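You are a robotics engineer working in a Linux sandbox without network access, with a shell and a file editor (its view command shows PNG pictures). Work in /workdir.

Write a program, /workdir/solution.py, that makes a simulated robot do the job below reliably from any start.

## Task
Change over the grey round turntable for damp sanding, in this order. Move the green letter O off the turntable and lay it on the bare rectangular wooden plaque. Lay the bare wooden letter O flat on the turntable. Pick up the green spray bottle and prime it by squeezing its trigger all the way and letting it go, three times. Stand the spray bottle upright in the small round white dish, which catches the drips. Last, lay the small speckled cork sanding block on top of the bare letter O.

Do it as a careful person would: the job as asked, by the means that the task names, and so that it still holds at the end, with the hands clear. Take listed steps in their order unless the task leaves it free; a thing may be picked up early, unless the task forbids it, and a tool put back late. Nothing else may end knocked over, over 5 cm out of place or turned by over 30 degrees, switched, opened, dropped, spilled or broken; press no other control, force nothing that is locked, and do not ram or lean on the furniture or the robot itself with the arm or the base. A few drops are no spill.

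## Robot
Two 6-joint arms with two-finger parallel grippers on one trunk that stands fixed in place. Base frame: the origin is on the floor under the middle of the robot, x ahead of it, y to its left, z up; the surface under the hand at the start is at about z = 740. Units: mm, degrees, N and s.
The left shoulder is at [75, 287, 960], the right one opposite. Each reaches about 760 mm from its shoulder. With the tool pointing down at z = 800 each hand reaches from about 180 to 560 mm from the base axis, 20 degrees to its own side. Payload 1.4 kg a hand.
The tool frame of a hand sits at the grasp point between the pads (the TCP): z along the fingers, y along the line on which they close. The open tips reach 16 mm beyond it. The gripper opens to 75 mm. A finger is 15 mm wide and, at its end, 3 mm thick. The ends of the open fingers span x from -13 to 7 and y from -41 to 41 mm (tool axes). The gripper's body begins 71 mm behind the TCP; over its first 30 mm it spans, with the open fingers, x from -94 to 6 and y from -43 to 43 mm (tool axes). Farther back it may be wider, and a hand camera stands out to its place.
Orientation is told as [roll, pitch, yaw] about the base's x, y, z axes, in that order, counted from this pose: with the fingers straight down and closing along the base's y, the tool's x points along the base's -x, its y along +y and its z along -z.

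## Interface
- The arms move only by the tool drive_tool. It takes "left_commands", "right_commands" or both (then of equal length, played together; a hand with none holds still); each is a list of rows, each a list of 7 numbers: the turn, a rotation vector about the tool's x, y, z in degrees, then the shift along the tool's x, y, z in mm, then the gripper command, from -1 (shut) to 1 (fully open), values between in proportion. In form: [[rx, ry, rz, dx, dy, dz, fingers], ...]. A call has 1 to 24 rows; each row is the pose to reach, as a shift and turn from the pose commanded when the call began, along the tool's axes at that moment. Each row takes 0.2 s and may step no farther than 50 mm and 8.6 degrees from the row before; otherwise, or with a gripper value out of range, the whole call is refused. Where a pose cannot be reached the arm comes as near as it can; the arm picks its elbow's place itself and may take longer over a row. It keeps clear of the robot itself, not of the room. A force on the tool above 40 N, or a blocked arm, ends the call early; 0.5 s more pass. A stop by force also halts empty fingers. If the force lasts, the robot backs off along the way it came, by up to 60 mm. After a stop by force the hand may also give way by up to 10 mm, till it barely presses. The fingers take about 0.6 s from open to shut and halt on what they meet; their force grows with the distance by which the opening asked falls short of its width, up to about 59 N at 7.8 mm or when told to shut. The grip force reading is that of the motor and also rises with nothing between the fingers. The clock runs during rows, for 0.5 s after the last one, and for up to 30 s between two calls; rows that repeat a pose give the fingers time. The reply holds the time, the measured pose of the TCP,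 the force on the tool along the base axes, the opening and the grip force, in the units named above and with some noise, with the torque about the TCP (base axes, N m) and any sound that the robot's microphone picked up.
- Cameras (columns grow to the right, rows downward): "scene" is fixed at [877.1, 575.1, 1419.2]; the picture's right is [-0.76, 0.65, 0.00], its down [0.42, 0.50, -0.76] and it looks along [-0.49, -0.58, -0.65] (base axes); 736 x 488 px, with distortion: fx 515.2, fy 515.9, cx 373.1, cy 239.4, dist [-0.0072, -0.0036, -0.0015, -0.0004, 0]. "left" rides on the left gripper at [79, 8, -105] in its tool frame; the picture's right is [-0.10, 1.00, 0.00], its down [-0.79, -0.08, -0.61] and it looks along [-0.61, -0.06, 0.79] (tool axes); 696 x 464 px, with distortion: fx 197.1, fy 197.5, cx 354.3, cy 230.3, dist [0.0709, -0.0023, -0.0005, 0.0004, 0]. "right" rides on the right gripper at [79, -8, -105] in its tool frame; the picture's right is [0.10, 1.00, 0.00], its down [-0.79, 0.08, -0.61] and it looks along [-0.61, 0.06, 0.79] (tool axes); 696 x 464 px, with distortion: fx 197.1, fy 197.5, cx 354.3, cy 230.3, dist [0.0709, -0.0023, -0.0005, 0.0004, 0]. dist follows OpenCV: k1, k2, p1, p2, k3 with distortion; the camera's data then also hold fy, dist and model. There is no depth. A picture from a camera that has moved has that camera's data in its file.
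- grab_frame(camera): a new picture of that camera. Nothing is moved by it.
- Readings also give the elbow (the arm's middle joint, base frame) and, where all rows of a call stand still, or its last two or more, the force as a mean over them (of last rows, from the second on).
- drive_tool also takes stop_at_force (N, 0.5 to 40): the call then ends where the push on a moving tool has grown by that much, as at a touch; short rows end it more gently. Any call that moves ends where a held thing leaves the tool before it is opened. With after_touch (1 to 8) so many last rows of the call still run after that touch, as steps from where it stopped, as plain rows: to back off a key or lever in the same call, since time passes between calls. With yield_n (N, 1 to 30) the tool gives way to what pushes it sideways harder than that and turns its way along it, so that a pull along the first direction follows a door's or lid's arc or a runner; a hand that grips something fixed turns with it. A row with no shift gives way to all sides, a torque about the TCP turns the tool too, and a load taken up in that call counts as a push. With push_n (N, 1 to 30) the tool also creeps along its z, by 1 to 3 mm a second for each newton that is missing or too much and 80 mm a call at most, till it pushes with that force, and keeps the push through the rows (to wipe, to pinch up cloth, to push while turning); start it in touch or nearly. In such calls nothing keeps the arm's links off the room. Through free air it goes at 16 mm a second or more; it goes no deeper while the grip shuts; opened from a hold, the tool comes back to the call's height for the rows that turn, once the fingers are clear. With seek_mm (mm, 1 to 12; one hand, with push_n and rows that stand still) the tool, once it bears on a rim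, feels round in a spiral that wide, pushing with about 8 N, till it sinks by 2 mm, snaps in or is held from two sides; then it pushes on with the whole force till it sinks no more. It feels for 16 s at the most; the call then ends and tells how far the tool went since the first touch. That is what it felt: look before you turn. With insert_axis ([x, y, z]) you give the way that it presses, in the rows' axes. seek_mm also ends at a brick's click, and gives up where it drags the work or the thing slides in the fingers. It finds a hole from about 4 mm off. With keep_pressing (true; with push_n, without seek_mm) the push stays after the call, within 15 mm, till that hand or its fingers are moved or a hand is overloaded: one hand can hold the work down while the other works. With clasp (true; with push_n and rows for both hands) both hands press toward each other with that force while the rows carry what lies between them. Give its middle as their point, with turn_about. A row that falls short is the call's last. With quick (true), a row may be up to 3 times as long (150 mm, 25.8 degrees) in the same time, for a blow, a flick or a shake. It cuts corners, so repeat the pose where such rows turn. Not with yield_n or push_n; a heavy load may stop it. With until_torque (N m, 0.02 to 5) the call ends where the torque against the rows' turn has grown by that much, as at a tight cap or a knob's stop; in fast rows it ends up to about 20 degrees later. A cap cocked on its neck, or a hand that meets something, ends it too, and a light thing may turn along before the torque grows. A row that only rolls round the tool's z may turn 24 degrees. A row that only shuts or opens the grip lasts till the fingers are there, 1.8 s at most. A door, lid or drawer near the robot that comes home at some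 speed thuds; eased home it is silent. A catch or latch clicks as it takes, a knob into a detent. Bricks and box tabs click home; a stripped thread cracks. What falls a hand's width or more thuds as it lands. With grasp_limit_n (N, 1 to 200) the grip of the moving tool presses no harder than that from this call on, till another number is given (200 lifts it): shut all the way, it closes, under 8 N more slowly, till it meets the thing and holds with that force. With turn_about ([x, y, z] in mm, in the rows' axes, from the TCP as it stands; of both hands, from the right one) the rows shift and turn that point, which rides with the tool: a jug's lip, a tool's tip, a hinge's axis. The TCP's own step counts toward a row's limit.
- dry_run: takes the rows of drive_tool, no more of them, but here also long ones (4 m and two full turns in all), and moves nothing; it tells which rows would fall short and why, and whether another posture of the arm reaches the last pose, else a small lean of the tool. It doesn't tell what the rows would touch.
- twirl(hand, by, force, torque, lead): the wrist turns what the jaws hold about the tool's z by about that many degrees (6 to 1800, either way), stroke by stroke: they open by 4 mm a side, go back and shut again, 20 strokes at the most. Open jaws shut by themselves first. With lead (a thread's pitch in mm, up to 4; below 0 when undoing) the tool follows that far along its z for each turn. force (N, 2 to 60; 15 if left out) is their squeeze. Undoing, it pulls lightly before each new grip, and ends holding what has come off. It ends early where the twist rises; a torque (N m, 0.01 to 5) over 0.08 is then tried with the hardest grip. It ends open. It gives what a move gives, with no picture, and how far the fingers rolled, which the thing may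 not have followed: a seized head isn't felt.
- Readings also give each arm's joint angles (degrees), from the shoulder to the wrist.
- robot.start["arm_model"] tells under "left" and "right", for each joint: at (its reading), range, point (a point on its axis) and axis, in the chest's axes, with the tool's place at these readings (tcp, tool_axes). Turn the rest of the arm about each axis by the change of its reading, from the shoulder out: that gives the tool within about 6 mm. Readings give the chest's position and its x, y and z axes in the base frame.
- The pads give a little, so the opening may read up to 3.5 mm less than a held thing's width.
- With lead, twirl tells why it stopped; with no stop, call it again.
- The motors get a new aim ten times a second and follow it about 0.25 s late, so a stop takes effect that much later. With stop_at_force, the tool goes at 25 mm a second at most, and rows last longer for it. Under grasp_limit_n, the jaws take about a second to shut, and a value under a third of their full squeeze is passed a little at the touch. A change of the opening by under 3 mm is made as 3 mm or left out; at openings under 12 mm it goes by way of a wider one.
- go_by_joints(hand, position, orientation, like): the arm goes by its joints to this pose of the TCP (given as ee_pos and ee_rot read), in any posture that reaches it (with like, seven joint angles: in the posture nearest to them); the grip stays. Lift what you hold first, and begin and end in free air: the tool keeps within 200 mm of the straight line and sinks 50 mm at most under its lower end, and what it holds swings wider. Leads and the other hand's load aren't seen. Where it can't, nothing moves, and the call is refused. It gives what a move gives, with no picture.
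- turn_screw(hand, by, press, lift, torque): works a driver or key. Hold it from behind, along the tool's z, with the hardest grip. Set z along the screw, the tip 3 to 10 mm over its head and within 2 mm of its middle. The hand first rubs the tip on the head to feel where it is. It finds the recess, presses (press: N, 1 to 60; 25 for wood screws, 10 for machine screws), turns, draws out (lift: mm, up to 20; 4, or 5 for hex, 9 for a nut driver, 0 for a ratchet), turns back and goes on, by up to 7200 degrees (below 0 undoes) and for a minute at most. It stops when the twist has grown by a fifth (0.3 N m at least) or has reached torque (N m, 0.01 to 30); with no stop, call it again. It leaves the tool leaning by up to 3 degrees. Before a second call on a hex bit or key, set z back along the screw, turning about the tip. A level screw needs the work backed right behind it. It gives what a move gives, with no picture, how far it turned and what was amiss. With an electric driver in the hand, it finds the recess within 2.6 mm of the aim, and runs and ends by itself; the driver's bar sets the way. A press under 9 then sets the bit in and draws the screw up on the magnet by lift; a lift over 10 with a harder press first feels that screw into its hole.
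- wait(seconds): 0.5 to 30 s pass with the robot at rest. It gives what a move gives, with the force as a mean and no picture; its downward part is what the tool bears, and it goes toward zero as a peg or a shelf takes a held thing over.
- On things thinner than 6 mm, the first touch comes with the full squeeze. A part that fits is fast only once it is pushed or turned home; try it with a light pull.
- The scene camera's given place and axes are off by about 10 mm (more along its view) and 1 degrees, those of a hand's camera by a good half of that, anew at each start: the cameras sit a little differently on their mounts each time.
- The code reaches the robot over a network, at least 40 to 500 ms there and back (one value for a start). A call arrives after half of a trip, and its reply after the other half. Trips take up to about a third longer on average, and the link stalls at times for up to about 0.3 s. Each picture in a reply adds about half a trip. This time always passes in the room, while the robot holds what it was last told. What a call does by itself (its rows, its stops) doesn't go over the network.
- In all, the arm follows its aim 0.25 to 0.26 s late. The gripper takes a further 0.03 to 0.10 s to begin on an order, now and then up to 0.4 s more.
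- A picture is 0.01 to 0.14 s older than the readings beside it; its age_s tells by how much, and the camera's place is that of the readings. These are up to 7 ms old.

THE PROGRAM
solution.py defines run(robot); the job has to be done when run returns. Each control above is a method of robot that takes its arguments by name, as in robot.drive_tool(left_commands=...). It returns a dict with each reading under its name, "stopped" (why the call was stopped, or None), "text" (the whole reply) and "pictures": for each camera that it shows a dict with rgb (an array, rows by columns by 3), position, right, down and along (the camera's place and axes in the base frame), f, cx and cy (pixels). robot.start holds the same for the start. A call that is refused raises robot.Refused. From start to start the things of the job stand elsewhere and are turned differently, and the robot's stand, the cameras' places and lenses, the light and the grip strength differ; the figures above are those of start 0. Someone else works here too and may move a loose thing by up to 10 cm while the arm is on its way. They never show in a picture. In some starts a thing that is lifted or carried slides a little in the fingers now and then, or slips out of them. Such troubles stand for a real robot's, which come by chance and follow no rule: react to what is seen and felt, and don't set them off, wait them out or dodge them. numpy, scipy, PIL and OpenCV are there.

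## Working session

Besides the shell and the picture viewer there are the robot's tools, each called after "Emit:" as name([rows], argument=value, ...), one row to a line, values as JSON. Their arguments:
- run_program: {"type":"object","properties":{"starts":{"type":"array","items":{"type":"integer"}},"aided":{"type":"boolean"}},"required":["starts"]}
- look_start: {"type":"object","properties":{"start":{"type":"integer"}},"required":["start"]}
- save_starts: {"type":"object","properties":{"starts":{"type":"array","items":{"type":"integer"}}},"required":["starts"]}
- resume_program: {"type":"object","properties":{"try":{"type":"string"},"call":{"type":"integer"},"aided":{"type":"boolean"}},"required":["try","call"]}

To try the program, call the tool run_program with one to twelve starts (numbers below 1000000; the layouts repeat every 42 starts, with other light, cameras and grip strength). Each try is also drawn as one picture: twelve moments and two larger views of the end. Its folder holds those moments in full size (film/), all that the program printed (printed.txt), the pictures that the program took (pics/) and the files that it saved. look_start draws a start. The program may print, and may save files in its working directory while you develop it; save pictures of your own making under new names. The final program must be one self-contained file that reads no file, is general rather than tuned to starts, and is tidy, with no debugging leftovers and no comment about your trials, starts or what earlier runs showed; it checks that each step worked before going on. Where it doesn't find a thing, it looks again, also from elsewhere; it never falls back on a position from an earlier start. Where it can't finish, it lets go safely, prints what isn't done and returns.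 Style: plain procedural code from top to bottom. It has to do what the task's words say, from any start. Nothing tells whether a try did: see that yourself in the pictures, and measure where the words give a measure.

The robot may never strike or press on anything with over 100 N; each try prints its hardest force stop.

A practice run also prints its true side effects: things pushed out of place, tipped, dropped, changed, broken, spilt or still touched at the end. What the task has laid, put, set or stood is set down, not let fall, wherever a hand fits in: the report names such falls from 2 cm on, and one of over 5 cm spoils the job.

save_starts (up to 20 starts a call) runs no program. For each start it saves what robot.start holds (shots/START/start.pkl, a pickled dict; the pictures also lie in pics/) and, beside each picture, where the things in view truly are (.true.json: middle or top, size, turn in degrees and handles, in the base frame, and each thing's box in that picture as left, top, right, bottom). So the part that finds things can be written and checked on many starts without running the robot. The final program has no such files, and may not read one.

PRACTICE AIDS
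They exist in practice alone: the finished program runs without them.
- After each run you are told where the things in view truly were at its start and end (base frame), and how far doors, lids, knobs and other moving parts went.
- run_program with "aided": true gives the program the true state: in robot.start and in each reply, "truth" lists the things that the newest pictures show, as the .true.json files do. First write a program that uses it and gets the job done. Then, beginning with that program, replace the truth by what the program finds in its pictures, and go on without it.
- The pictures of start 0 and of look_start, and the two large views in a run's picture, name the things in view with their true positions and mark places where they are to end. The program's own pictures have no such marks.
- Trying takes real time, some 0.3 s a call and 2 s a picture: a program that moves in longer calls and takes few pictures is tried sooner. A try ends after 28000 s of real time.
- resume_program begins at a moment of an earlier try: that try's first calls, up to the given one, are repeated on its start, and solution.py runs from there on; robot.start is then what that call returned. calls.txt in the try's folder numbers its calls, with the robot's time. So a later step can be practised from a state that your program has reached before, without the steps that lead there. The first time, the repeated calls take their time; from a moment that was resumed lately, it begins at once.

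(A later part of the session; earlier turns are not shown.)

```bash
cd /workdir; cat src/a_geometry.py src/b_belief.py
```

```text
"""Changes the turntable over for damp sanding.

The shapes of the things are fitted to the edges in the pictures. One Kalman filter holds their
places together with the errors of the cameras and of the arms' readings. Every grasp, set-down and
path is chosen by reach and clearance, and every step is checked by touch and by sight.
Lengths are in mm, angles in degrees, poses are 4 x 4 matrices in the base frame.
"""
from itertools import product

import cv2
import numpy as np
from numpy.linalg import inv, norm
from scipy.spatial.transform import Rotation

TABLE = 740.0
SIDE = {"left": 1.0, "right": -1.0}
OTHER = {"left": "right", "right": "left"}
UP = np.array([0.0, 0.0, 1.0])
DOWN = np.diag([-1.0, 1.0, -1.0])


# ---------------------------------------------------------------- poses

def pose(position, rotation=np.eye(3)):
    position = np.asarray(position, float)
    T = np.zeros(np.broadcast_shapes(position.shape[:-1], rotation.shape[:-2]) + (4, 4))
    T[..., :3, :3], T[..., :3, 3], T[..., 3, 3] = rotation, position, 1
    return T


def turn(axes, angles):
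    return Rotation.from_euler(axes, angles, degrees=True).as_matrix()


def twist(x):
    """The pose of a shift and a rotation vector."""
    return pose(x[..., :3], Rotation.from_rotvec(x[..., 3:], degrees=True).as_matrix())


def untwist(T):
    return np.concatenate([T[..., :3, 3], Rotation.from_matrix(T[..., :3, :3]).as_rotvec(degrees=True)], -1)


def apply(T, points):
    return points @ np.swapaxes(T[..., :3, :3], -1, -2) + T[..., None, :3, 3]


def apart(A, B):
    """Distance and angle between two poses."""
    x = untwist(inv(A) @ B)
    return norm(x[..., :3], axis=-1), norm(x[..., 3:], axis=-1)


def raised(T, height):
    return pose(height * UP) @ T


def pointing(position, heading, tilt, roll=0):
    """A tool pose whose fingers lean from straight down towards a heading."""
    return pose(position, turn("ZY", np.stack(np.broadcast_arrays(heading, -tilt), -1)) @ DOWN @ turn("z", roll))


def level(T, height):
    """A pose stood upright at a height, with its heading kept."""
    return pose([*T[:2, 3], height], turn("z", np.degrees(np.arctan2(T[1, 0], T[0, 0]))))


def lean_of(T):
    return np.degrees(np.arccos(min(1, T[2, 2])))


def unit(vectors):
    return vectors / norm(vectors, axis=-1, keepdims=True)


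def ramp(value, zero, one):
    return np.clip((value - zero) / (one - zero), 0, 1)


# ---------------------------------------------------------------- shapes
# A shape is a list of parts. A part is a stack of rounded rectangles, each given as
# (z, x from, x to, y from, y to, corner radius), with a colour and perhaps a hole through it.

def slab(bottom, top, half_x, half_y, radius):
    return [(z, -half_x, half_x, -half_y, half_y, radius) for z in (bottom, top)]


def turned(profile, x=0):
    return [(z, x - r, x + r, -r, r, r) for z, r in profile]


def skin(rows, step):
    """Rings of points on the side of a stack, with their normals."""
    z = np.linspace(rows[0, 0], rows[-1, 0], max(2, int((rows[-1, 0] - rows[0, 0]) / step) + 1))
    x0, x1, y0, y1, r = (np.interp(z, rows[:, 0], rows[:, k])[:, None] for k in range(1, 6))
    half = (x1 - x0) / 2 - r, (y1 - y0) / 2 - r
    corners = np.array([(1, 1), (-1, 1), (-1, -1), (1, -1), (1, 1)])
    ring = []
    for k in range(4):
        ring += [(*corners[k], k + t) for t in np.linspace(0, 1, 2 + int(1.57 * r.max() / step))]
        ring += [(*(corners[k] * (1 - t) + corners[k + 1] * t), k + 1)
                 for t in np.linspace(0, 1, 1 + int(2 * half[k % 2].max() / step))[1:-1]]
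    u, v, quarter = np.array(ring).T
    cos, sin = np.cos(quarter * np.pi / 2), np.sin(quarter * np.pi / 2)
    x, y = (x0 + x1) / 2 + u * half[0] + r * cos, (y0 + y1) / 2 + v * half[1] + r * sin
    normals = np.stack(np.broadcast_arrays(cos, sin, -np.gradient(x * cos + y * sin, z, axis=0)), -1)
    return np.stack(np.broadcast_arrays(x, y, z[:, None]), -1), unit(normals)


def part(rows, colour=None, hole=None, step=4):
    rows = np.array(rows, float)
    hole = None if hole is None else np.array(hole, float)
    skins = [skin(rows, step)] if colour else []
    if hole is not None:
        points, normals = skin(hole, step)
        skins.append((points, -normals))
    return {"rows": rows, "hole": hole, "colour": colour, "skins": skins,
            "low": rows[:, [1, 3, 0]].min(0), "high": rows[:, [2, 4, 0]].max(0)}


def side_distance(rows, points):
    x0, x1, y0, y1, r = (np.interp(points[..., 2], rows[:, 0], rows[:, k]) for k in range(1, 6))
    a = np.abs(points[..., 0] - (x0 + x1) / 2) - (x1 - x0) / 2 + r
    b = np.abs(points[..., 1] - (y0 + y1) / 2) - (y1 - y0) / 2 + r
    return corner_distance(a, b) - r


def corner_distance(a, b):
    return np.hypot(np.maximum(a, 0), np.maximum(b, 0)) + np.minimum(np.maximum(a, b), 0)


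def part_distance(piece, points):
    """How far points lie outside a part; negative inside it."""
    side = side_distance(piece["rows"], points)
    if piece["hole"] is not None:
        side = np.maximum(side, -side_distance(piece["hole"], points))
    return corner_distance(side, np.maximum(piece["low"][2] - points[..., 2], points[..., 2] - piece["high"][2]))


def distance(solids, points, most=60.0):
    """The distance of points from the nearest of some (shape, pose) pairs, up to a limit."""
    flat = points.reshape(-1, 3)
    x, y, z = np.ascontiguousarray(flat.T)
    nearest = np.full(len(flat), most)
    for shape, T in solids:
        for piece in SHAPES[shape]:
            middle = apply(T, (piece["low"] + piece["high"])[None] / 2)[0]
            half = np.abs(T[:3, :3]) @ (piece["high"] - piece["low"]) / 2 + most
            near = np.flatnonzero(np.abs(z - middle[2]) < half[2])
            near = near[np.abs(y[near] - middle[1]) < half[1]]
            near = near[np.abs(x[near] - middle[0]) < half[0]]
            local = (flat[near] - T[:3, 3]) @ T[:3, :3]
            nearest[near] = np.minimum(nearest[near], part_distance(piece, local))
    return nearest.reshape(points.shape[:-1])


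def hidden(solids, points, eye):
    """Which points cannot be seen from an eye."""
    blocked = np.zeros(len(points), bool)
    for shape, T in solids:
        start = (points - T[:3, 3]) @ T[:3, :3]
        ray = (eye - points) @ T[:3, :3] + 1e-6
        length = norm(ray, axis=1)
        for piece in SHAPES[shape]:
            a, b = (piece["low"] - start) / ray, (piece["high"] - start) / ray
            enter = np.maximum(np.minimum(a, b).max(1), 1.5 / length)
            leave = np.minimum(np.maximum(a, b).min(1), 1)
            k = np.flatnonzero((enter < leave) & ~blocked)
            t = np.linspace(enter[k], leave[k], 16)[1:-1, :, None]
            blocked[k] = part_distance(piece, start[k] + t * ray[k]).min(0) < -0.4
    return blocked


def cloud(shape, step):
    """Points spread over a shape's sides."""
    points = np.concatenate([skin(piece["rows"], step)[0].reshape(-1, 3) for piece in SHAPES[shape]])
    return points[np.unique(np.round(points / step * 1.5), axis=0, return_index=True)[1]]


def letter(colour):
    return [part(slab(0, 31, 55, 75, 45.5), colour, hole=slab(0, 31, 19, 39.5, 18))]


FINGER = [(z, x, 6, inner, outer, 0.1) for z, x, inner, outer in
          [(-63, -83, 4, 24), (-52, -70, 4, 24), (-43, -60, 3.8, 20), (-28, -44, 2.2, 13.7), (-14, -30, 1.1, 7.8),
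           (-2, -20.3, 0.5, 5.6), (8, -10.5, 0.1, 3.9), (14, 2.7, 0.1, 2.1)]]
MIRRORED = [(z, x0, x1, -y1, -y0, r) for z, x0, x1, y0, y1, r in FINGER]
SHAPES = {
    "turntable": [part(turned([(49, 110), (58, 110)]), "bright"), part(turned([(0, 76), (49, 76)]))],
    "green O": letter("mint"),
    "bottle": [
        part([(z, -a, a, -b, b, r) for z, a, b, r in
              [(0, 37, 22, 18), (5, 40.5, 25.5, 22), (74, 40.5, 25.5, 22), (82, 38.5, 24.5, 21), (100, 30, 21, 19),
               (130, 14.5, 13.5, 13.5), (138, 12.7, 12.7, 12.7), (161, 12.7, 12.7, 12.7)]], "green"),
        part(turned([(161, 15.7), (181, 15.7)]), "orange"),
        part(turned([(181, 10), (192, 10)]), "orange"),
        part([(181, 30, 39, -13, 13, 3), (191, 15, 38, -13, 13, 3), (193, -10, 37.5, -13, 13, 3),
              (203, -45, 35.5, -13, 13, 3), (212, -45, 33, -13, 13, 3), (221, -45, 25, -13, 13, 3),
              (224, -45, -20, -12, 12, 3)], "white"),
        part([(205, -58, -45, -8, 8, 1), (221, -58, -45, -8, 8, 1)], "orange"),
        part([(154, -45, -39, -5, 5, 1), (175, -47.3, -39.5, -5.5, 5.5, 1), (200, -40, -31, -5.5, 5.5, 1)], "orange")],
    "bare O": letter("tan"),
    "dish": [part(turned([(0, 34), (8, 40), (18, 43), (24, 50), (27, 52)]), "white")],
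    "plaque": [part(slab(0, 18, 85, 55, 18), "tan")],
    "block": [part([(z, -a, a, -b, b, 0.5) for z, a, b in [(0, 53, 30), (4, 55, 31), (25, 55, 31), (29, 53.5, 30)]],
                   "cork")],
    "finger": [part(FINGER[:3]), part(FINGER[2:], "dark", step=2)],
    "thumb": [part(MIRRORED[:3]), part(MIRRORED[2:], "dark", step=2)],
    "palm": [part([(z, -95, 6, -46, 46, 2) for z in (-102, -63)]), part(turned([(-200, 29), (-102, 29)], -44))],
    "camera": [part([(z, -20, 80, -8, 8, 2) for z in (-135, -119)]),
               part([(-141, 84, 88, -19, 19, 1), (-127, 73, 104, -19, 19, 1), (-110, 89, 93, -19, 19, 1)])],
    "upper arm": [part(turned([(-35, 40), (295, 40)]))],
    "forearm": [part(turned([(-30, 45), (280, 45)]))],
    "wrist": [part(turned([(-20, 45), (105, 45)]))],
    "motor": [part(turned([(20, 31), (85, 31)]))],
    "shoulder": [part(turned([(-100, 50), (0, 50)]))],
    "stand": [part([(z, -80, 160, -430, 430, 1) for z in (800, 860)]), part(turned([(860, 30), (1500, 30)], -20)),
              part(turned([(0, 70), (800, 70)]))],
}
THINGS = ["turntable", "green O", "bottle", "bare O", "dish", "plaque", "block"]
FINGERS = ["finger", "thumb"]
TOPS = {"turntable": 58, "green O": 31, "bare O": 31, "dish": 10, "plaque": 18, "block": 30}
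CARRIERS = {"green O": ["turntable", "plaque"], "bare O": ["turntable"], "bottle": ["dish"],
            "block": ["turntable", "bare O"]}  # what each thing can rest on, besides the table


# ---------------------------------------------------------------- the arms

UPPER_ARM, FOREARM, FOREARM_BEND = 264.0, np.hypot(60, 245), np.arctan2(60, 245)
JOINT_LOW = np.array([-148.0, -88, 16, -88, 2, -118])
JOINT_HIGH = np.array([173.0, 118, 175, 88, 178, 118])


def arm_axes(heading):
    """The level directions along and across an arm that is swung to a heading (radians)."""
    cos, sin = np.cos(heading), np.sin(heading)
    return np.stack([cos, sin, 0 * cos], -1), np.stack([-sin, cos, 0 * cos], -1)


def forward(hand, angles):
    """The tool pose, and the points of shoulder, elbow, both wrist joints and the end of the wrist's motor."""
    q = np.radians(np.moveaxis(angles, -1, 0))[..., None]
    side = SIDE[hand]
    along, across = arm_axes(-side * q[0, ..., 0])
    pitch = q[1] + q[2] + q[3]
    upper, fore, link, normal = (np.sin(a) * along + np.cos(a) * UP for a in
                                 (q[1], q[1] + q[2] - FOREARM_BEND, pitch, pitch + np.pi / 2))
    shoulder = [60, 300 * side, 960] + 20 * along
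    joints = np.cumsum([shoulder, UPPER_ARM * upper, FOREARM * fore, 74 * link, -85 * normal], 0)
    z = np.sin(q[4]) * link - side * np.cos(q[4]) * across
    x = np.cos(q[5]) * normal - side * np.sin(q[5]) * np.cross(z, normal)
    return pose(joints[3] + 166.3 * z + 44 * x, np.stack([x, np.cross(z, x), z], -1)), np.moveaxis(joints, 0, -2)


def backward(hand, T):
    """The joint angles for a tool pose, and how many mm the arm could stretch farther."""
    side = SIDE[hand]
    x, z = T[..., :3, 0], T[..., :3, 2]
    wrist = T[..., :3, 3] - 166.3 * z - 44 * x - [60, 300 * side, 960]
    heading = np.arctan2(wrist[..., 1], wrist[..., 0])
    along, across = arm_axes(heading)
    pitch = (np.arctan2((z * along).sum(-1), z[..., 2]) + np.pi / 2) % (2 * np.pi) - np.pi / 2
    normal = np.cos(pitch)[..., None] * along - np.sin(pitch)[..., None] * UP
    yaw = np.arccos(np.clip(-side * (z * across).sum(-1), -1, 1))
    roll = np.arctan2(-side * (x * np.cross(z, normal)).sum(-1), (x * normal).sum(-1))
    out = np.hypot(wrist[..., 0], wrist[..., 1]) - 20 - 74 * np.sin(pitch)
    high = wrist[..., 2] - 74 * np.cos(pitch)
    span = np.hypot(out, high)
    bend = np.arccos(np.clip((span ** 2 - UPPER_ARM ** 2 - FOREARM ** 2) / (2 * UPPER_ARM * FOREARM), -1, 1))
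    shoulder = np.arctan2(out, high) - np.arctan2(FOREARM * np.sin(bend), UPPER_ARM + FOREARM * np.cos(bend))
    elbow = bend + FOREARM_BEND
    angles = np.stack([-side * heading, shoulder, elbow, pitch - shoulder - elbow, yaw, roll], -1)
    return np.degrees(angles), UPPER_ARM + FOREARM - span


# ---------------------------------------------------------------- what is believed
# The filter's state: the twist of the scene camera; for each arm the offsets of its six joints,
# the shift of its base and the twist of its camera; and a twist for each thing.

SLOT = {"scene": slice(0, 6), "left": slice(6, 21), "right": slice(21, 36)}
SLOT.update({name: slice(36 + 6 * k, 42 + 6 * k) for k, name in enumerate(THINGS)})
STATES = 36 + 6 * len(THINGS)
SCENE_DOUBT = [8, 8, 15, 0.9, 0.9, 0.9]
ARM_DOUBT = [0.4, 0.4, 0.7, 3.5, 1.2, 2, 6, 4, 3, 4, 4, 6, 0.5, 0.5, 0.5]
ARM_DRIFT = [0.07, 0.07, 0.07, 0.17, 0.15, 0.17, 0.6, 0.6, 0.6, 0, 0, 0, 0, 0, 0]
RESTING = [10, 10, 0.5, 0.3, 0.3, 8]
LEANING = [5, 5, 1, 4, 4, 8]
TOPPLED = [8, 8, 3, 6, 6, 8]
REST_DRIFT = [0.4, 0.4, 0, 0, 0, 0.3]
GRIPPED = [5, 2, 5, 3, 5, 3]
GRIP_DRIFT = [1, 0.3, 1, 0.5, 1.5, 0.5]


def first_belief():
    """Nothing found yet. A wrist that reads wrongly in pitch still has its fingertips near their reading."""
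    spread = np.diag(np.r_[SCENE_DOUBT, ARM_DOUBT, ARM_DOUBT, np.ones(STATES - 36)])
    for hand in SIDE:
        first = SLOT[hand].start
        spread[first + 6, first + 3] = 240 * np.radians(ARM_DOUBT[3])
    return {"error": np.zeros(STATES), "cov": spread @ spread.T, "place": {}, "holder": {}}


def with_thing(belief, name, place, doubt, holder=None):
    """The belief with a thing put anew: on its own, or in the tool frame of the hand that holds it."""
    cov, slot = belief["cov"].copy(), SLOT[name]
    cov[slot], cov[:, slot] = 0, 0
    cov[slot, slot] = np.diag(np.square(doubt))
    return {"error": belief["error"], "cov": cov, "place": {**belief["place"], name: place},
            "holder": {**belief["holder"], name: holder}}


def doubt_at_rest(name, T):
    """How closely a guessed place holds. A bottle may lean, unless it stands on the table."""
    if name != "bottle" or T[2, 3] < TABLE + 5:
        return RESTING
    return TOPPLED if lean_of(T) > 45 else LEANING


def without(belief, name):
    return {**belief, **{key: {k: v for k, v in belief[key].items() if k != name} for key in ("place", "holder")}}


def nudged(belief, step):
    """The belief moved by one step of the state, or by many side by side."""
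    places = {}
    for name, T in belief["place"].items():
        pivot = np.zeros(3) if belief["holder"][name] else T[:3, 3]
        places[name] = pose(pivot) @ twist(step[..., SLOT[name]]) @ pose(-pivot) @ T
    return {**belief, "error": belief["error"] + step, "place": places}


def true_arm(belief, hand, angles):
    """Where the tool and the joints truly are at these joint readings."""
    error = belief["error"][..., SLOT[hand]]
    T, joints = forward(hand, angles + error[..., :6])
    return pose(error[..., 6:9]) @ T, joints + error[..., None, 6:9]


def readings_for(belief, hand, T):
    """The joint readings that put the tool truly at a pose, and the margin to the arm's limits."""
    error = belief["error"][SLOT[hand]]
    angles, stretch = backward(hand, pose(-error[6:9]) @ T)
    angles = angles - error[:6]
    return angles, np.minimum(stretch / 1.5, np.minimum(angles - JOINT_LOW, JOINT_HIGH - angles).min(-1))


def tool_pose(moment, hand, belief=None):
    """Where a tool is in the world as it is now, or as it was when a picture was taken."""
    return true_arm(belief or moment["belief"], hand, moment["angles"][hand])[0]


def thing_pose(moment, name, belief=None):
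    belief = belief or moment["belief"]
    holder = belief["holder"][name]
    return tool_pose(moment, holder, belief) @ belief["place"][name] if holder else belief["place"][name]


def camera_pose(view, belief):
    camera = view["camera"]
    mount = twist(belief["error"][..., SLOT[camera]][..., -6:])
    if camera == "scene":
        return view["pose"] @ mount
    return tool_pose(view, camera, belief) @ view["mount"] @ mount


def held(world, hand):
    return next((name for name, holder in world["belief"]["holder"].items() if holder == hand), None)


def finger_solids(T, width):
    return [("finger", T @ pose([0, width / 2, 0])), ("thumb", T @ pose([0, -width / 2, 0]))]


def arm_solids(belief, hand, angles, width):
    """One arm as (shape, pose) pairs, its camera last."""
    T, joints = true_arm(belief, hand, angles)
    solids = [("shoulder", pose(joints[0]))]
    for shape, a, b in zip(("upper arm", "forearm", "wrist", "motor"), joints, joints[1:]):
        solids.append((shape, pose(a, Rotation.align_vectors(b - a, UP)[0].as_matrix())))
    return solids + finger_solids(T, width) + [("palm", T), ("camera", T)]


def all_solids(view, belief):
    """Everything known that can stand in a camera's way."""
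    solids = [("stand", np.eye(4))] + [(name, thing_pose(view, name, belief)) for name in belief["place"]]
    for hand in SIDE:
        arm = arm_solids(belief, hand, view["angles"][hand], view["width"][hand])
        solids += arm[:-1] if hand == view["camera"] else arm
    return solids


def lies_over(name, T, points):
    """Which points lie over the top of a thing in some pose."""
    return side_distance(SHAPES[name][0]["rows"][-1:], apply(inv(T), points)) < 0


def ground(belief, name, points):
    """The height at which a thing would rest with its middle over each point."""
    height = np.full(points.shape[:-1], TABLE)
    for other in CARRIERS.get(name, ()):
        if other in belief["place"] and not belief["holder"][other]:
            T = belief["place"][other]
            height = np.where(lies_over(other, T, points), np.maximum(height, T[2, 3] + TOPS[other]), height)
    return height
```

```bash
cd /workdir; cat src/c_vision.py
```

```text
# ---------------------------------------------------------------- pictures

def colour_maps(image):
    """How well each pixel suits each of the colours that the shapes name, from 0 to 1."""
    hue, rich, value = cv2.split(cv2.cvtColor(image, cv2.COLOR_RGB2HSV))
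    glare = ramp(value, 0.8, 0.95)
    warm = ramp(hue, 14, 20) * ramp(hue - 14 * glare, 56, 48)
    tan = warm * ramp(rich, 0.15, 0.25) * ramp(value, 0.15, 0.27)
    light = image.mean(2)
    speckle = cv2.blur(np.abs(light - cv2.medianBlur(light, 5)) / (light + 0.1), (5, 5))
    maps = {"tan": tan, "cork": tan * (0.2 + 0.8 * ramp(speckle, 0.006, 0.012)),
            "orange": warm * ramp(rich, 0.45, 0.6) * ramp(value, 0.2, 0.3),
            "mint": ramp(hue, 105, 125) * ramp(hue, 190, 175) * ramp(rich, 0.1, 0.2) * ramp(value, 0.14, 0.25),
            "green": ramp(hue, 90, 105) * ramp(hue, 160, 150) * ramp(rich, 0.1, 0.4) * ramp(value, 0.08, 0.14)}
    maps = {colour: np.maximum(suits, 0.4 * glare * ramp(rich, 0.45, 0.3)) for colour, suits in maps.items()}
    return {**maps, "white": ramp(rich, 0.3, 0.2) * ramp(value, 0.3, 0.6), "bright": ramp(value, 0.22, 0.45),
            "dark": ramp(value, 0.55, 0.4) * ramp(rich * value, 0.12, 0.07)}


def picture_pose(picture):
    axes = np.array([picture["right"], picture["down"], picture["along"]], float).T
    return pose(picture["position"], Rotation.from_matrix(axes).as_matrix())


def prepare(world, camera, picture):
    """A view: a picture with its colour maps, its lens and the arms' readings at its time."""
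    image = cv2.GaussianBlur(np.float32(picture["rgb"]) / 255, (0, 0), 0.6)
    colours = {colour: np.uint8(255 * suits + 0.5) for colour, suits in colour_maps(image).items()}
    if "block" in world["dropped"]:  # it may have come down with its smooth side up
        colours["cork"] = colours["tan"]
    T, mount = picture_pose(picture), world["mount"].get(camera)
    if camera in SIDE:
        world["angles"][camera] = backward(camera, T @ inv(mount))[0]
    return {"camera": camera, "image": image, "colours": colours, "pose": T, "mount": mount,
            "angles": dict(world["angles"]), "width": dict(world["width"]),
            "focal": np.array([picture["f"], picture.get("fy", picture["f"])]),
            "centre": np.array([picture["cx"], picture["cy"]]), "lens": picture.get("dist", np.zeros(5))}


def project(view, points):
    """The pixels of points given in the camera's frame."""
    x, y = (np.clip(points[..., k] / np.maximum(points[..., 2], 1), -3, 3) for k in (0, 1))
    k1, k2, p1, p2, k3 = view["lens"]
    r = x * x + y * y
    gain = 1 + r * (k1 + r * (k2 + r * k3))
    bent = [x * gain + 2 * p1 * x * y + p2 * (r + 2 * x * x), y * gain + p1 * (r + 2 * y * y) + 2 * p2 * x * y]
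    return np.stack(bent, -1) * view["focal"] + view["centre"]


def in_frame(view, pixels):
    return ((pixels > 3) & (pixels < np.array(view["image"].shape[1::-1]) - 4)).all(-1)


def sample(image, pixels):
    return cv2.remap(image, np.float32(pixels), None, cv2.INTER_LINEAR, borderMode=cv2.BORDER_REPLICATE)


def suiting(view, colour, pixels):
    return np.float32(sample(view["colours"][colour], pixels)) / 255


def sample_colours(view, colours, pixels):
    """For each row of pixels, how well they suit that row's colour."""
    values = np.zeros(pixels.shape[:2], np.float32)
    for colour in set(colours):
        values[colours == colour] = suiting(view, colour, pixels[colours == colour])
    return values


def outline(shape, eye):
    """The edges that a shape shows to an eye: points, outward normals, whether it is a crease, colour."""
    found = []
    for piece in SHAPES[shape]:
        for points, normals in piece["skins"]:
            facing = (normals * (eye - points)).sum(-1)
            both = np.concatenate([points, normals, facing[..., None]], -1)
            for a, b in ((both, np.roll(both, 1, 1)), (both[:-1], both[1:])):
                flips = a[..., 6] * b[..., 6] < 0
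                a, b = a[flips], b[flips]
                rim = a + (b - a) * a[:, 6:] / (a[:, 6:] - b[:, 6:])
                found.append((rim[:, :3], rim[:, 3:6], np.zeros(len(rim), bool), np.full(len(rim), piece["colour"])))
            for ring, up in ((0, -1), (-1, 1)):
                lid, side = up * (eye[2] - points[ring, :, 2]), facing[ring]
                crease, shown = (lid > 0) & (side > 0), (lid > 0) | (side > 0)
                out = np.abs(lid)[:, None] * normals[ring] + np.outer(np.where(crease, -side, abs(side)), up * UP)
                found.append((points[ring][shown], out[shown], crease[shown], np.full(shown.sum(), piece["colour"])))
    points, normals, crease, colour = (np.concatenate(column) for column in zip(*found))
    return points, unit(normals), crease, colour


def expected_edges(belief, view, names):
    """The visible edges of some shapes in a picture, and how their pixels change with the state."""
    nearby = nudged(belief, np.vstack([np.zeros(STATES), 0.01 * np.eye(STATES)]))
    cameras = camera_pose(view, nearby)
    poses = {name: thing_pose(view, name, nearby) for name in names if name in belief["place"]}
    if view["camera"] in SIDE:
        fingers = finger_solids(tool_pose(view, view["camera"], nearby), view["width"][view["camera"]])
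        poses.update({name: T for name, T in fingers if name in names})
    solids = all_solids(view, belief)
    columns = []
    for name, T in poses.items():
        seen_as = inv(cameras) @ T
        points, normals, crease, colour = outline(name, inv(seen_as[0])[:3, 3])
        keep = in_frame(view, project(view, apply(seen_as[0], points))) & ~(crease & (colour == "dark"))
        keep[keep] = ~hidden(solids, apply(T[0], points[keep]), cameras[0, :3, 3])
        if keep.sum() < 15:
            continue
        spots = apply(seen_as, points[keep])
        pixels = project(view, spots)
        away = norm(spots[0], axis=1)
        along = project(view, spots[0] + np.cross(spots[0] / away[:, None], normals[keep] @ seen_as[0, :3, :3].T))
        across = (along - pixels[0])[:, ::-1] * [1, -1]
        scale = norm(across, axis=1) + 1e-9
        columns.append((np.full(keep.sum(), name), pixels[0], across / scale[:, None], crease[keep], colour[keep],
                        np.moveaxis(pixels[1:] - pixels[0], 0, -1) / 0.01, view["focal"][0] / spots[0, :, 2],
                        np.full(keep.sum(), keep.mean())))
    keys = "name", "pixel", "normal", "crease", "colour", "slope", "scale", "share"
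    return dict(zip(keys, map(np.concatenate, zip(*columns))))


def match_edges(view, edges, pixels, reach):
    """Along each edge's normal, the offset of the best edge in the picture and how good that is."""
    steps = np.arange(-np.ceil(reach) - 3.5, np.ceil(reach) + 3.6, 0.5)
    line = pixels[:, None] + steps[:, None] * edges["normal"][:, None]
    shades, suits = sample(view["image"], line), sample_colours(view, edges["colour"], line)
    jump = norm(shades[:, 7:-5] - shades[:, 5:-7], axis=-1)
    contrast = jump / (jump + 0.02 + 0.03 * norm(shades[:, 6:-6], axis=-1))
    inner = (suits[:, :-12] + suits[:, 2:-10] + suits[:, 3:-9]) / 3
    outer = (suits[:, 12:] + suits[:, 10:-2] + suits[:, 9:-3]) / 3
    quality = contrast * (0.15 + 0.85 * inner) * np.where(edges["crease"][:, None], 0.6 * outer, 1 - 0.5 * outer)
    quality = quality[:, 1:-1] * (jump[:, 1:-1] >= jump[:, 2:]) * (jump[:, 1:-1] >= jump[:, :-2])
    steps, rows = steps[7:-7], np.arange(len(pixels))
    best = (quality * np.exp(-0.5 * (steps / reach) ** 2)).argmax(1)
    a, b, c = (jump[rows, best + k] for k in range(3))
    return steps[best] + 0.5 * np.clip(0.5 * (a - c) / np.minimum(a - 2 * b + c, -1e-6), -0.5, 0.5), quality[rows, best]


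def rim_score(view, colours, inner, outer):
    """For many tries side by side, how well pixels just inside and outside an outline suit it."""
    jump = norm(sample(view["image"], inner) - sample(view["image"], outer), axis=-1)
    inside, outside = sample_colours(view, colours, inner), sample_colours(view, colours, outer)
    return (jump / (jump + 0.12) * (0.1 + 0.9 * inside) * (1 - 0.6 * outside) * in_frame(view, inner)).mean(0)


def rough_step(view, edges, cov):
    """Where the belief is vague, a step of the state that brings the outlines onto their colours."""
    rng = np.random.default_rng(0)
    rim = np.flatnonzero(~edges["crease"])
    rim = rim[::1 + len(rim) // 400]
    root = np.linalg.cholesky(cov + 1e-9 * np.eye(STATES))
    _, size, ways = np.linalg.svd(edges["slope"][rim].reshape(-1, STATES) @ root, full_matrices=False)
    ways = root @ ways[size > 1.5 * np.sqrt(len(rim))].T
    if not ways.size:
        return np.zeros(STATES)
    moves = edges["slope"][rim] @ ways
    middle, spread = np.zeros(ways.shape[1]), np.full(ways.shape[1], 1.4)
    for gap in (8, 6, 4, 3, 2.5):
        tries = middle + spread * rng.standard_normal((400, len(middle)))
        pixels = edges["pixel"][rim, None] + np.swapaxes(moves @ tries.T, 1, 2)
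        aside = gap * edges["normal"][rim, None]
        score = rim_score(view, edges["colour"][rim], pixels - aside, pixels + aside) - 0.002 * (tries ** 2).sum(1)
        best = tries[np.argsort(-score)[:20]]
        middle, spread = best.mean(0), 1.2 * best.std(0)
    return ways @ middle


def fit(belief, view, names, rough=True):
    """The belief updated by the edges of some shapes, and for each the quality and the visible share."""
    known = inv(belief["cov"])
    step, information, marks = np.zeros(STATES), known, {}
    for reaches in ((), (8, 5, 4), (3, 2, 2))[not rough:]:
        edges = expected_edges(nudged(belief, step), view, names)
        if not edges:
            return belief, {}
        if not reaches:
            step = rough_step(view, edges, belief["cov"])
            continue
        slope = np.einsum("nk,nks->ns", edges["normal"], edges["slope"])
        _, owner, counts = np.unique(edges["name"], return_inverse=True, return_counts=True)
        trust = 20 / np.maximum(counts, 80)[owner] / (0.3 ** 2 + (0.6 * edges["scale"]) ** 2)
        slack = np.maximum(1, 0.8 * edges["scale"])
        origin = step
        for reach in reaches:
            offset, quality = match_edges(view, edges, edges["pixel"] + edges["slope"] @ (step - origin), reach + 1)
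            wanted = offset + slope @ step
            for _ in range(3):
                miss = (wanted - slope @ step) / slack
                weight = trust * quality / (1 + (miss / (0.35 * reach)) ** 2)
                information = known + slope.T @ (weight[:, None] * slope)
                step = np.linalg.solve(information, slope.T @ (weight * wanted))
        agrees = quality * ramp(np.abs(wanted - slope @ step) / slack, 1.6, 0.6)
        for name in set(edges["name"]):
            own = edges["name"] == name
            marks[name] = agrees[own].sum() / np.where(edges["crease"][own], 0.6, 1).sum(), edges["share"][own][0]
    return {**nudged(belief, step), "cov": inv(information)}, marks


# ---------------------------------------------------------------- finding things

CELL, TILE = 5.0, 12
FIELD = pose([-120, -840, 0])[:3, 3] + CELL * np.moveaxis(np.mgrid[:18 * TILE, :28 * TILE, :1][..., 0], 0, -1)
HEADINGS = {"turntable": [0], "dish": [0], "bottle": range(0, 360, 30),
            **dict.fromkeys(["green O", "bare O", "plaque", "block"], range(0, 180, 12))}
STANCES = {name: pose([0, 0, 0], turn("z", headings)) for name, headings in HEADINGS.items()}
FALLEN = pose([0, 0, 24], turn("xz", list(product((90, -90), range(0, 360, 10))))) @ pose([0, 0, -80])
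SURE = {"turntable": 0.38, "green O": 0.42, "bottle": 0.33, "bare O": 0.47, "dish": 0.46, "plaque": 0.48, "block": 0.48}
LIKELY = 0.55  # the part of such a merit that bears out a place where a thing is expected
COARSEST = 4.0  # mm a pixel, beyond which a picture is not searched


def charted(chart, points):
    """What a map of the field says at some points."""
    cell = np.clip(np.rint((points[..., :2] - FIELD[0, 0, :2]) / CELL), 0, np.array(chart.shape) - 1).astype(int)
    return chart[cell[..., 0], cell[..., 1]]


def candidates(belief, view, name, stances, near):
    """The poses, tile by tile over the table, at which a thing's outline in one of some stances suits a picture."""
    camera = camera_pose(view, belief)
    spots = FIELD + ground(belief, name, FIELD)[..., None] * UP
    body = SHAPES[name][0]
    middle = spots + apply(stances[0], (body["low"] + body["high"])[None] / 2) * UP
    pixels = project(view, apply(inv(camera), middle))
    suits = cv2.blur(suiting(view, body["colour"], pixels) * in_frame(view, pixels), (13, 13))
    others = [(other, T) for other, T in belief["place"].items()
              if not belief["holder"][other] and name not in CARRIERS.get(other, ())]
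    allowed = (suits > 0.25) & (distance(others, spots + 25 * UP) > 8)
    allowed &= norm(spots - camera[:3, 3], axis=-1) < COARSEST * view["focal"][0]
    if near is not None:
        allowed &= norm(FIELD[..., :2] - near[:2], axis=-1) < 170 + norm(stances[0, :3, 3])
    tiles = np.c_[np.argwhere(allowed) // TILE, spots[allowed][:, 2]]
    found = []
    for tile in np.unique(tiles, axis=0):
        places = spots[allowed][(tiles == tile).all(1)]
        for spun in stances:
            points, normals, crease, colour = outline(name, apply(inv(spun), camera[None, :3, 3] - places.mean(0))[0])
            rim = np.flatnonzero(~crease)
            rim = rim[::1 + len(rim) // 80]
            sides = [apply(spun, points[rim] + side * normals[rim])[:, None] + places for side in (-4, 4)]
            score = rim_score(view, colour[rim], *(project(view, apply(inv(camera), side)) for side in sides))
            found.append((score.max(), pose(places[score.argmax()]) @ spun))
    chosen = []
    for _, T in sorted(found, key=lambda item: -item[0])[:60]:
        if all(np.max(np.divide(apart(T, other), (15, 20))) > 1 for other in chosen):
            chosen.append(T)
    return chosen[:7]


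def face_points(name):
    """Points all over the face that tells a thing: its top, or the bottle's shoulder."""
    body = SHAPES[name][0]
    if name == "bottle":
        points = body["skins"][0][0].reshape(-1, 3)
        return points[(points[:, 2] > 85) & (points[:, 2] < 135)]
    points = (FIELD[:45, :45] - FIELD[22, 22]).reshape(-1, 3) + body["high"][2] * UP
    return points[part_distance(body, points - 4.5 * UP) < -4]


FACES = {name: face_points(name) for name in THINGS}


def face_evidence(belief, view, name):
    """How much of a thing's face has its colour in a picture, from 0 to 1."""
    camera, T = camera_pose(view, belief), thing_pose(view, name, belief)
    points = apply(T, FACES[name])
    pixels = project(view, apply(inv(camera), points))
    pixels = pixels[in_frame(view, pixels) & ~hidden(all_solids(view, belief), points, camera[:3, 3])][None]
    above = np.array([thing_pose(view, other, belief)[:3, 3] - T[:3, 3] for other in belief["place"]])
    shaded = ((norm(above[:, :2], axis=1) < 70) & (above[:, 2] > 5)).any()
    if pixels.shape[1] < 20 or (shaded and name in ("plaque", "dish")):
        return 0.7
    suits = ramp(np.mean(suiting(view, SHAPES[name][0]["colour"], pixels) > 0.35), 0.45, 0.9)
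    if name == "plaque":
        shades = sample(view["image"], pixels)[0]
        usual = np.median(shades, 0)
        suits *= ramp(np.mean(norm(shades - usual, axis=1) < 0.15 * norm(usual)), 0.3, 0.85)
    return suits


def judge(belief, view, name, marks):
    """How well a picture bears out a thing's place, and how well it shows that place, both from 0 to 1."""
    if name not in marks:
        return 0, 0
    quality, share = marks[name]
    coarseness = norm(camera_pose(view, belief)[:3, 3] - thing_pose(view, name, belief)[:3, 3]) / view["focal"][0]
    return (quality * ramp(share, 0, 0.35) * (0.3 + 0.7 * face_evidence(belief, view, name)),
            ramp(share, 0.15, 0.45) * ramp(coarseness, COARSEST, 0.7 * COARSEST))


def try_place(belief, view, name, T, doubt, rough=False):
    """A thing fitted to a picture from a guess: how good the fit is, and its place."""
    fitted, marks = fit(with_thing(belief, name, T, doubt, belief["holder"].get(name)), view, [name], rough)
    return judge(fitted, view, name, marks)[0], fitted["place"][name]


def search(world, belief, view, name, anywhere):
    """The best fit of a thing where it is believed to be, else around there or all over the table."""
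    found = [(0, None)]
    place = belief["place"].get(name)
    if belief["holder"].get(name):
        for droop in (0, -12, 12, -25, 25):
            found.append(try_place(belief, view, name, pose([0, 0, 0], turn("y", droop)) @ place, GRIPPED, True))
            if found[-1][0] > SURE[name] + 0.1:
                break
        return max(found, key=lambda item: item[0])
    if place is not None:
        found.append(try_place(belief, view, name, place, doubt_at_rest(name, place), True))
    near = None if anywhere or place is None else place[:3, 3]
    may_be_down = name == "bottle" and bool(world["touched"])
    for stances, enough in [(STANCES[name], SURE[name] + 0.12)] + [(FALLEN, SURE[name])] * may_be_down:
        if max(quality for quality, _ in found) < enough:
            for T in candidates(without(belief, name), view, name, stances, near):
                quality, T = try_place(belief, view, name, T, doubt_at_rest(name, T))
                found.append((quality - 0.12 * (charted(world["clutter gap"], T[:3, 3]) < 0), T))
    return max(found, key=lambda item: item[0])


def drifted(world, view):
    """The belief grown less sure since the last picture, the more so the more an arm's posture has changed."""
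    belief, drift = world["belief"], np.zeros(STATES)
    for hand in SIDE:
        moved = np.abs(view["angles"][hand] - world["last angles"][hand]).max()
        drift[SLOT[hand]] = np.multiply(ARM_DRIFT, min(3, 0.2 + moved / 25))
    for name, holder in belief["holder"].items():
        drift[SLOT[name]] = GRIP_DRIFT if holder else REST_DRIFT
    world["last angles"] = view["angles"]
    return {**belief, "cov": belief["cov"] + np.diag(drift ** 2)}


def lost(world, name):
    return world["credit"][name] < LIKELY * SURE[name]


def vouched_for(world, name):
    """Whether what has been laid on a thing is still seen there, so that the thing itself must be beneath it."""
    places = world["belief"]["place"]
    loads = [load for load in world["touched"] if name in CARRIERS[load] and not world["belief"]["holder"][load]]
    return any(lies_over(name, places[name], places[load][None, :3, 3]) and not lost(world, load) for load in loads)


def backing(belief, views, name, place):
    """The best merit that some pictures give a place of a thing, summed over the cameras."""
    merits = [(view["camera"], try_place(belief, view, name, place, RESTING)[0]) for view in views]
    return sum(max(merit for source, merit in merits if source == camera) for camera in dict(merits))


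def study(world, view, wanted=(), jury=()):
    """Updates the belief by a picture, finds anew what has moved, and returns the things recognised.

    With a jury of pictures, wanted things are sought all over the table, and it decides between rival places.
    A thing's credit is the best merit that it has had in its place, until a picture shows it missing there.
    A hand's camera sees too little of a bottle that hangs from that same hand.
    """
    belief = drifted(world, view)
    things = [name for name in THINGS if (name, belief["holder"].get(name)) != ("bottle", view["camera"])]
    fitted, marks = fit(belief, view, things + FINGERS)
    good = [name for name, (quality, _) in marks.items()
            if quality > (LIKELY * SURE[name] if name in THINGS and not belief["holder"][name] else 0.18)]
    belief = fitted if len(good) == len(marks) else fit(belief, view, good)[0]
    seen = []
    for name in things:
        quality, telling = judge(fitted, view, name, marks)
        credit = max(quality, world["credit"][name] * (1 - telling * ramp(quality / SURE[name], 0.45, 0.2)))
        if vouched_for(world, name):
            credit = max(credit, world["credit"][name])
        elif name in wanted or (telling > 0.5 and quality < LIKELY * SURE[name]):
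            better, place = search(world, belief, view, name, jury and name in wanted)
            holder, former = belief["holder"].get(name), belief["place"].get(name)
            if better <= SURE[name]:
                moved = False
            elif holder or (telling > 0.5 and apart(place, former)[0] < 50):
                moved = better > quality + (0.15 if holder else 0.08)
            else:
                moved = (credit < LIKELY * SURE[name]
                         or backing(belief, jury, name, place) > backing(belief, jury, name, former) + 0.08)
            if moved:
                doubt = GRIPPED if holder else np.multiply(doubt_at_rest(name, place), [3, 3, 1, 1, 1, 2.5])
                belief = fit(with_thing(belief, name, place, doubt, holder), view, [name], rough=False)[0]
                quality, credit, world["witnesses"][name] = better, better, set()
        if quality > LIKELY * SURE[name]:
            seen.append(name)
        if quality > SURE[name]:
            world["witnesses"][name].add(view["camera"])
        world["credit"][name] = credit
    world["belief"] = belief
    return seen


def bare_table(belief, view):
    """The cells of the field that a picture shows as bare table."""
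    camera = camera_pose(view, belief)
    points = FIELD + (TABLE + 16) * UP
    pixels = project(view, apply(inv(camera), points))
    free = in_frame(view, pixels) & (suiting(view, "dark", pixels) > 0.5)
    free &= norm(points - camera[:3, 3], axis=-1) < COARSEST * view["focal"][0]
    free[free] = ~hidden(all_solids(view, belief), points[free], camera[:3, 3])
    return free


def signed_gap(mask):
    """For each cell of the field, how far it lies outside a region."""
    mask = np.uint8(mask)
    return CELL * (cv2.distanceTransform(1 - mask, cv2.DIST_L2, 5) - cv2.distanceTransform(mask, cv2.DIST_L2, 5) - 0.5)


def hull_gap(points):
    """For each cell of the field, how far it lies outside the convex hull of some points."""
    area = np.zeros(FIELD.shape[:2], np.uint8)
    cells = np.int32((points[:, :2] - FIELD[0, 0, :2])[:, ::-1] / CELL)
    return signed_gap(cv2.fillConvexPoly(area, cv2.convexHull(cells), 1))


def chart_table(world):
    """Maps where other things may stand, and where there is surely table.

    The table's edge runs between the robot and the job's things, so there is table among and just behind them.
    """
    clutter = ~np.any([bare_table(world["belief"], view) for view in world["views"]], 0)
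    places, feet = world["belief"]["place"], []
    for name, T in places.items():
        clutter &= side_distance(SHAPES[name][0]["rows"], apply(inv(T), FIELD + (T[2, 3] + 27) * UP)) > 9
        feet += [point for point in apply(T, cloud(name, 6)) if point[2] < T[2, 3] + 1 < TABLE + 20]
    world["clutter gap"] = signed_gap(cv2.morphologyEx(np.uint8(clutter), cv2.MORPH_OPEN, np.ones((3, 3))))
    world["outside"] = hull_gap(np.array([T[:3, 3] for T in places.values()]))
    world["off table"] = hull_gap(np.vstack([feet, feet + 250 * unit(np.array(feet) * [1, 1, 0])]))
```

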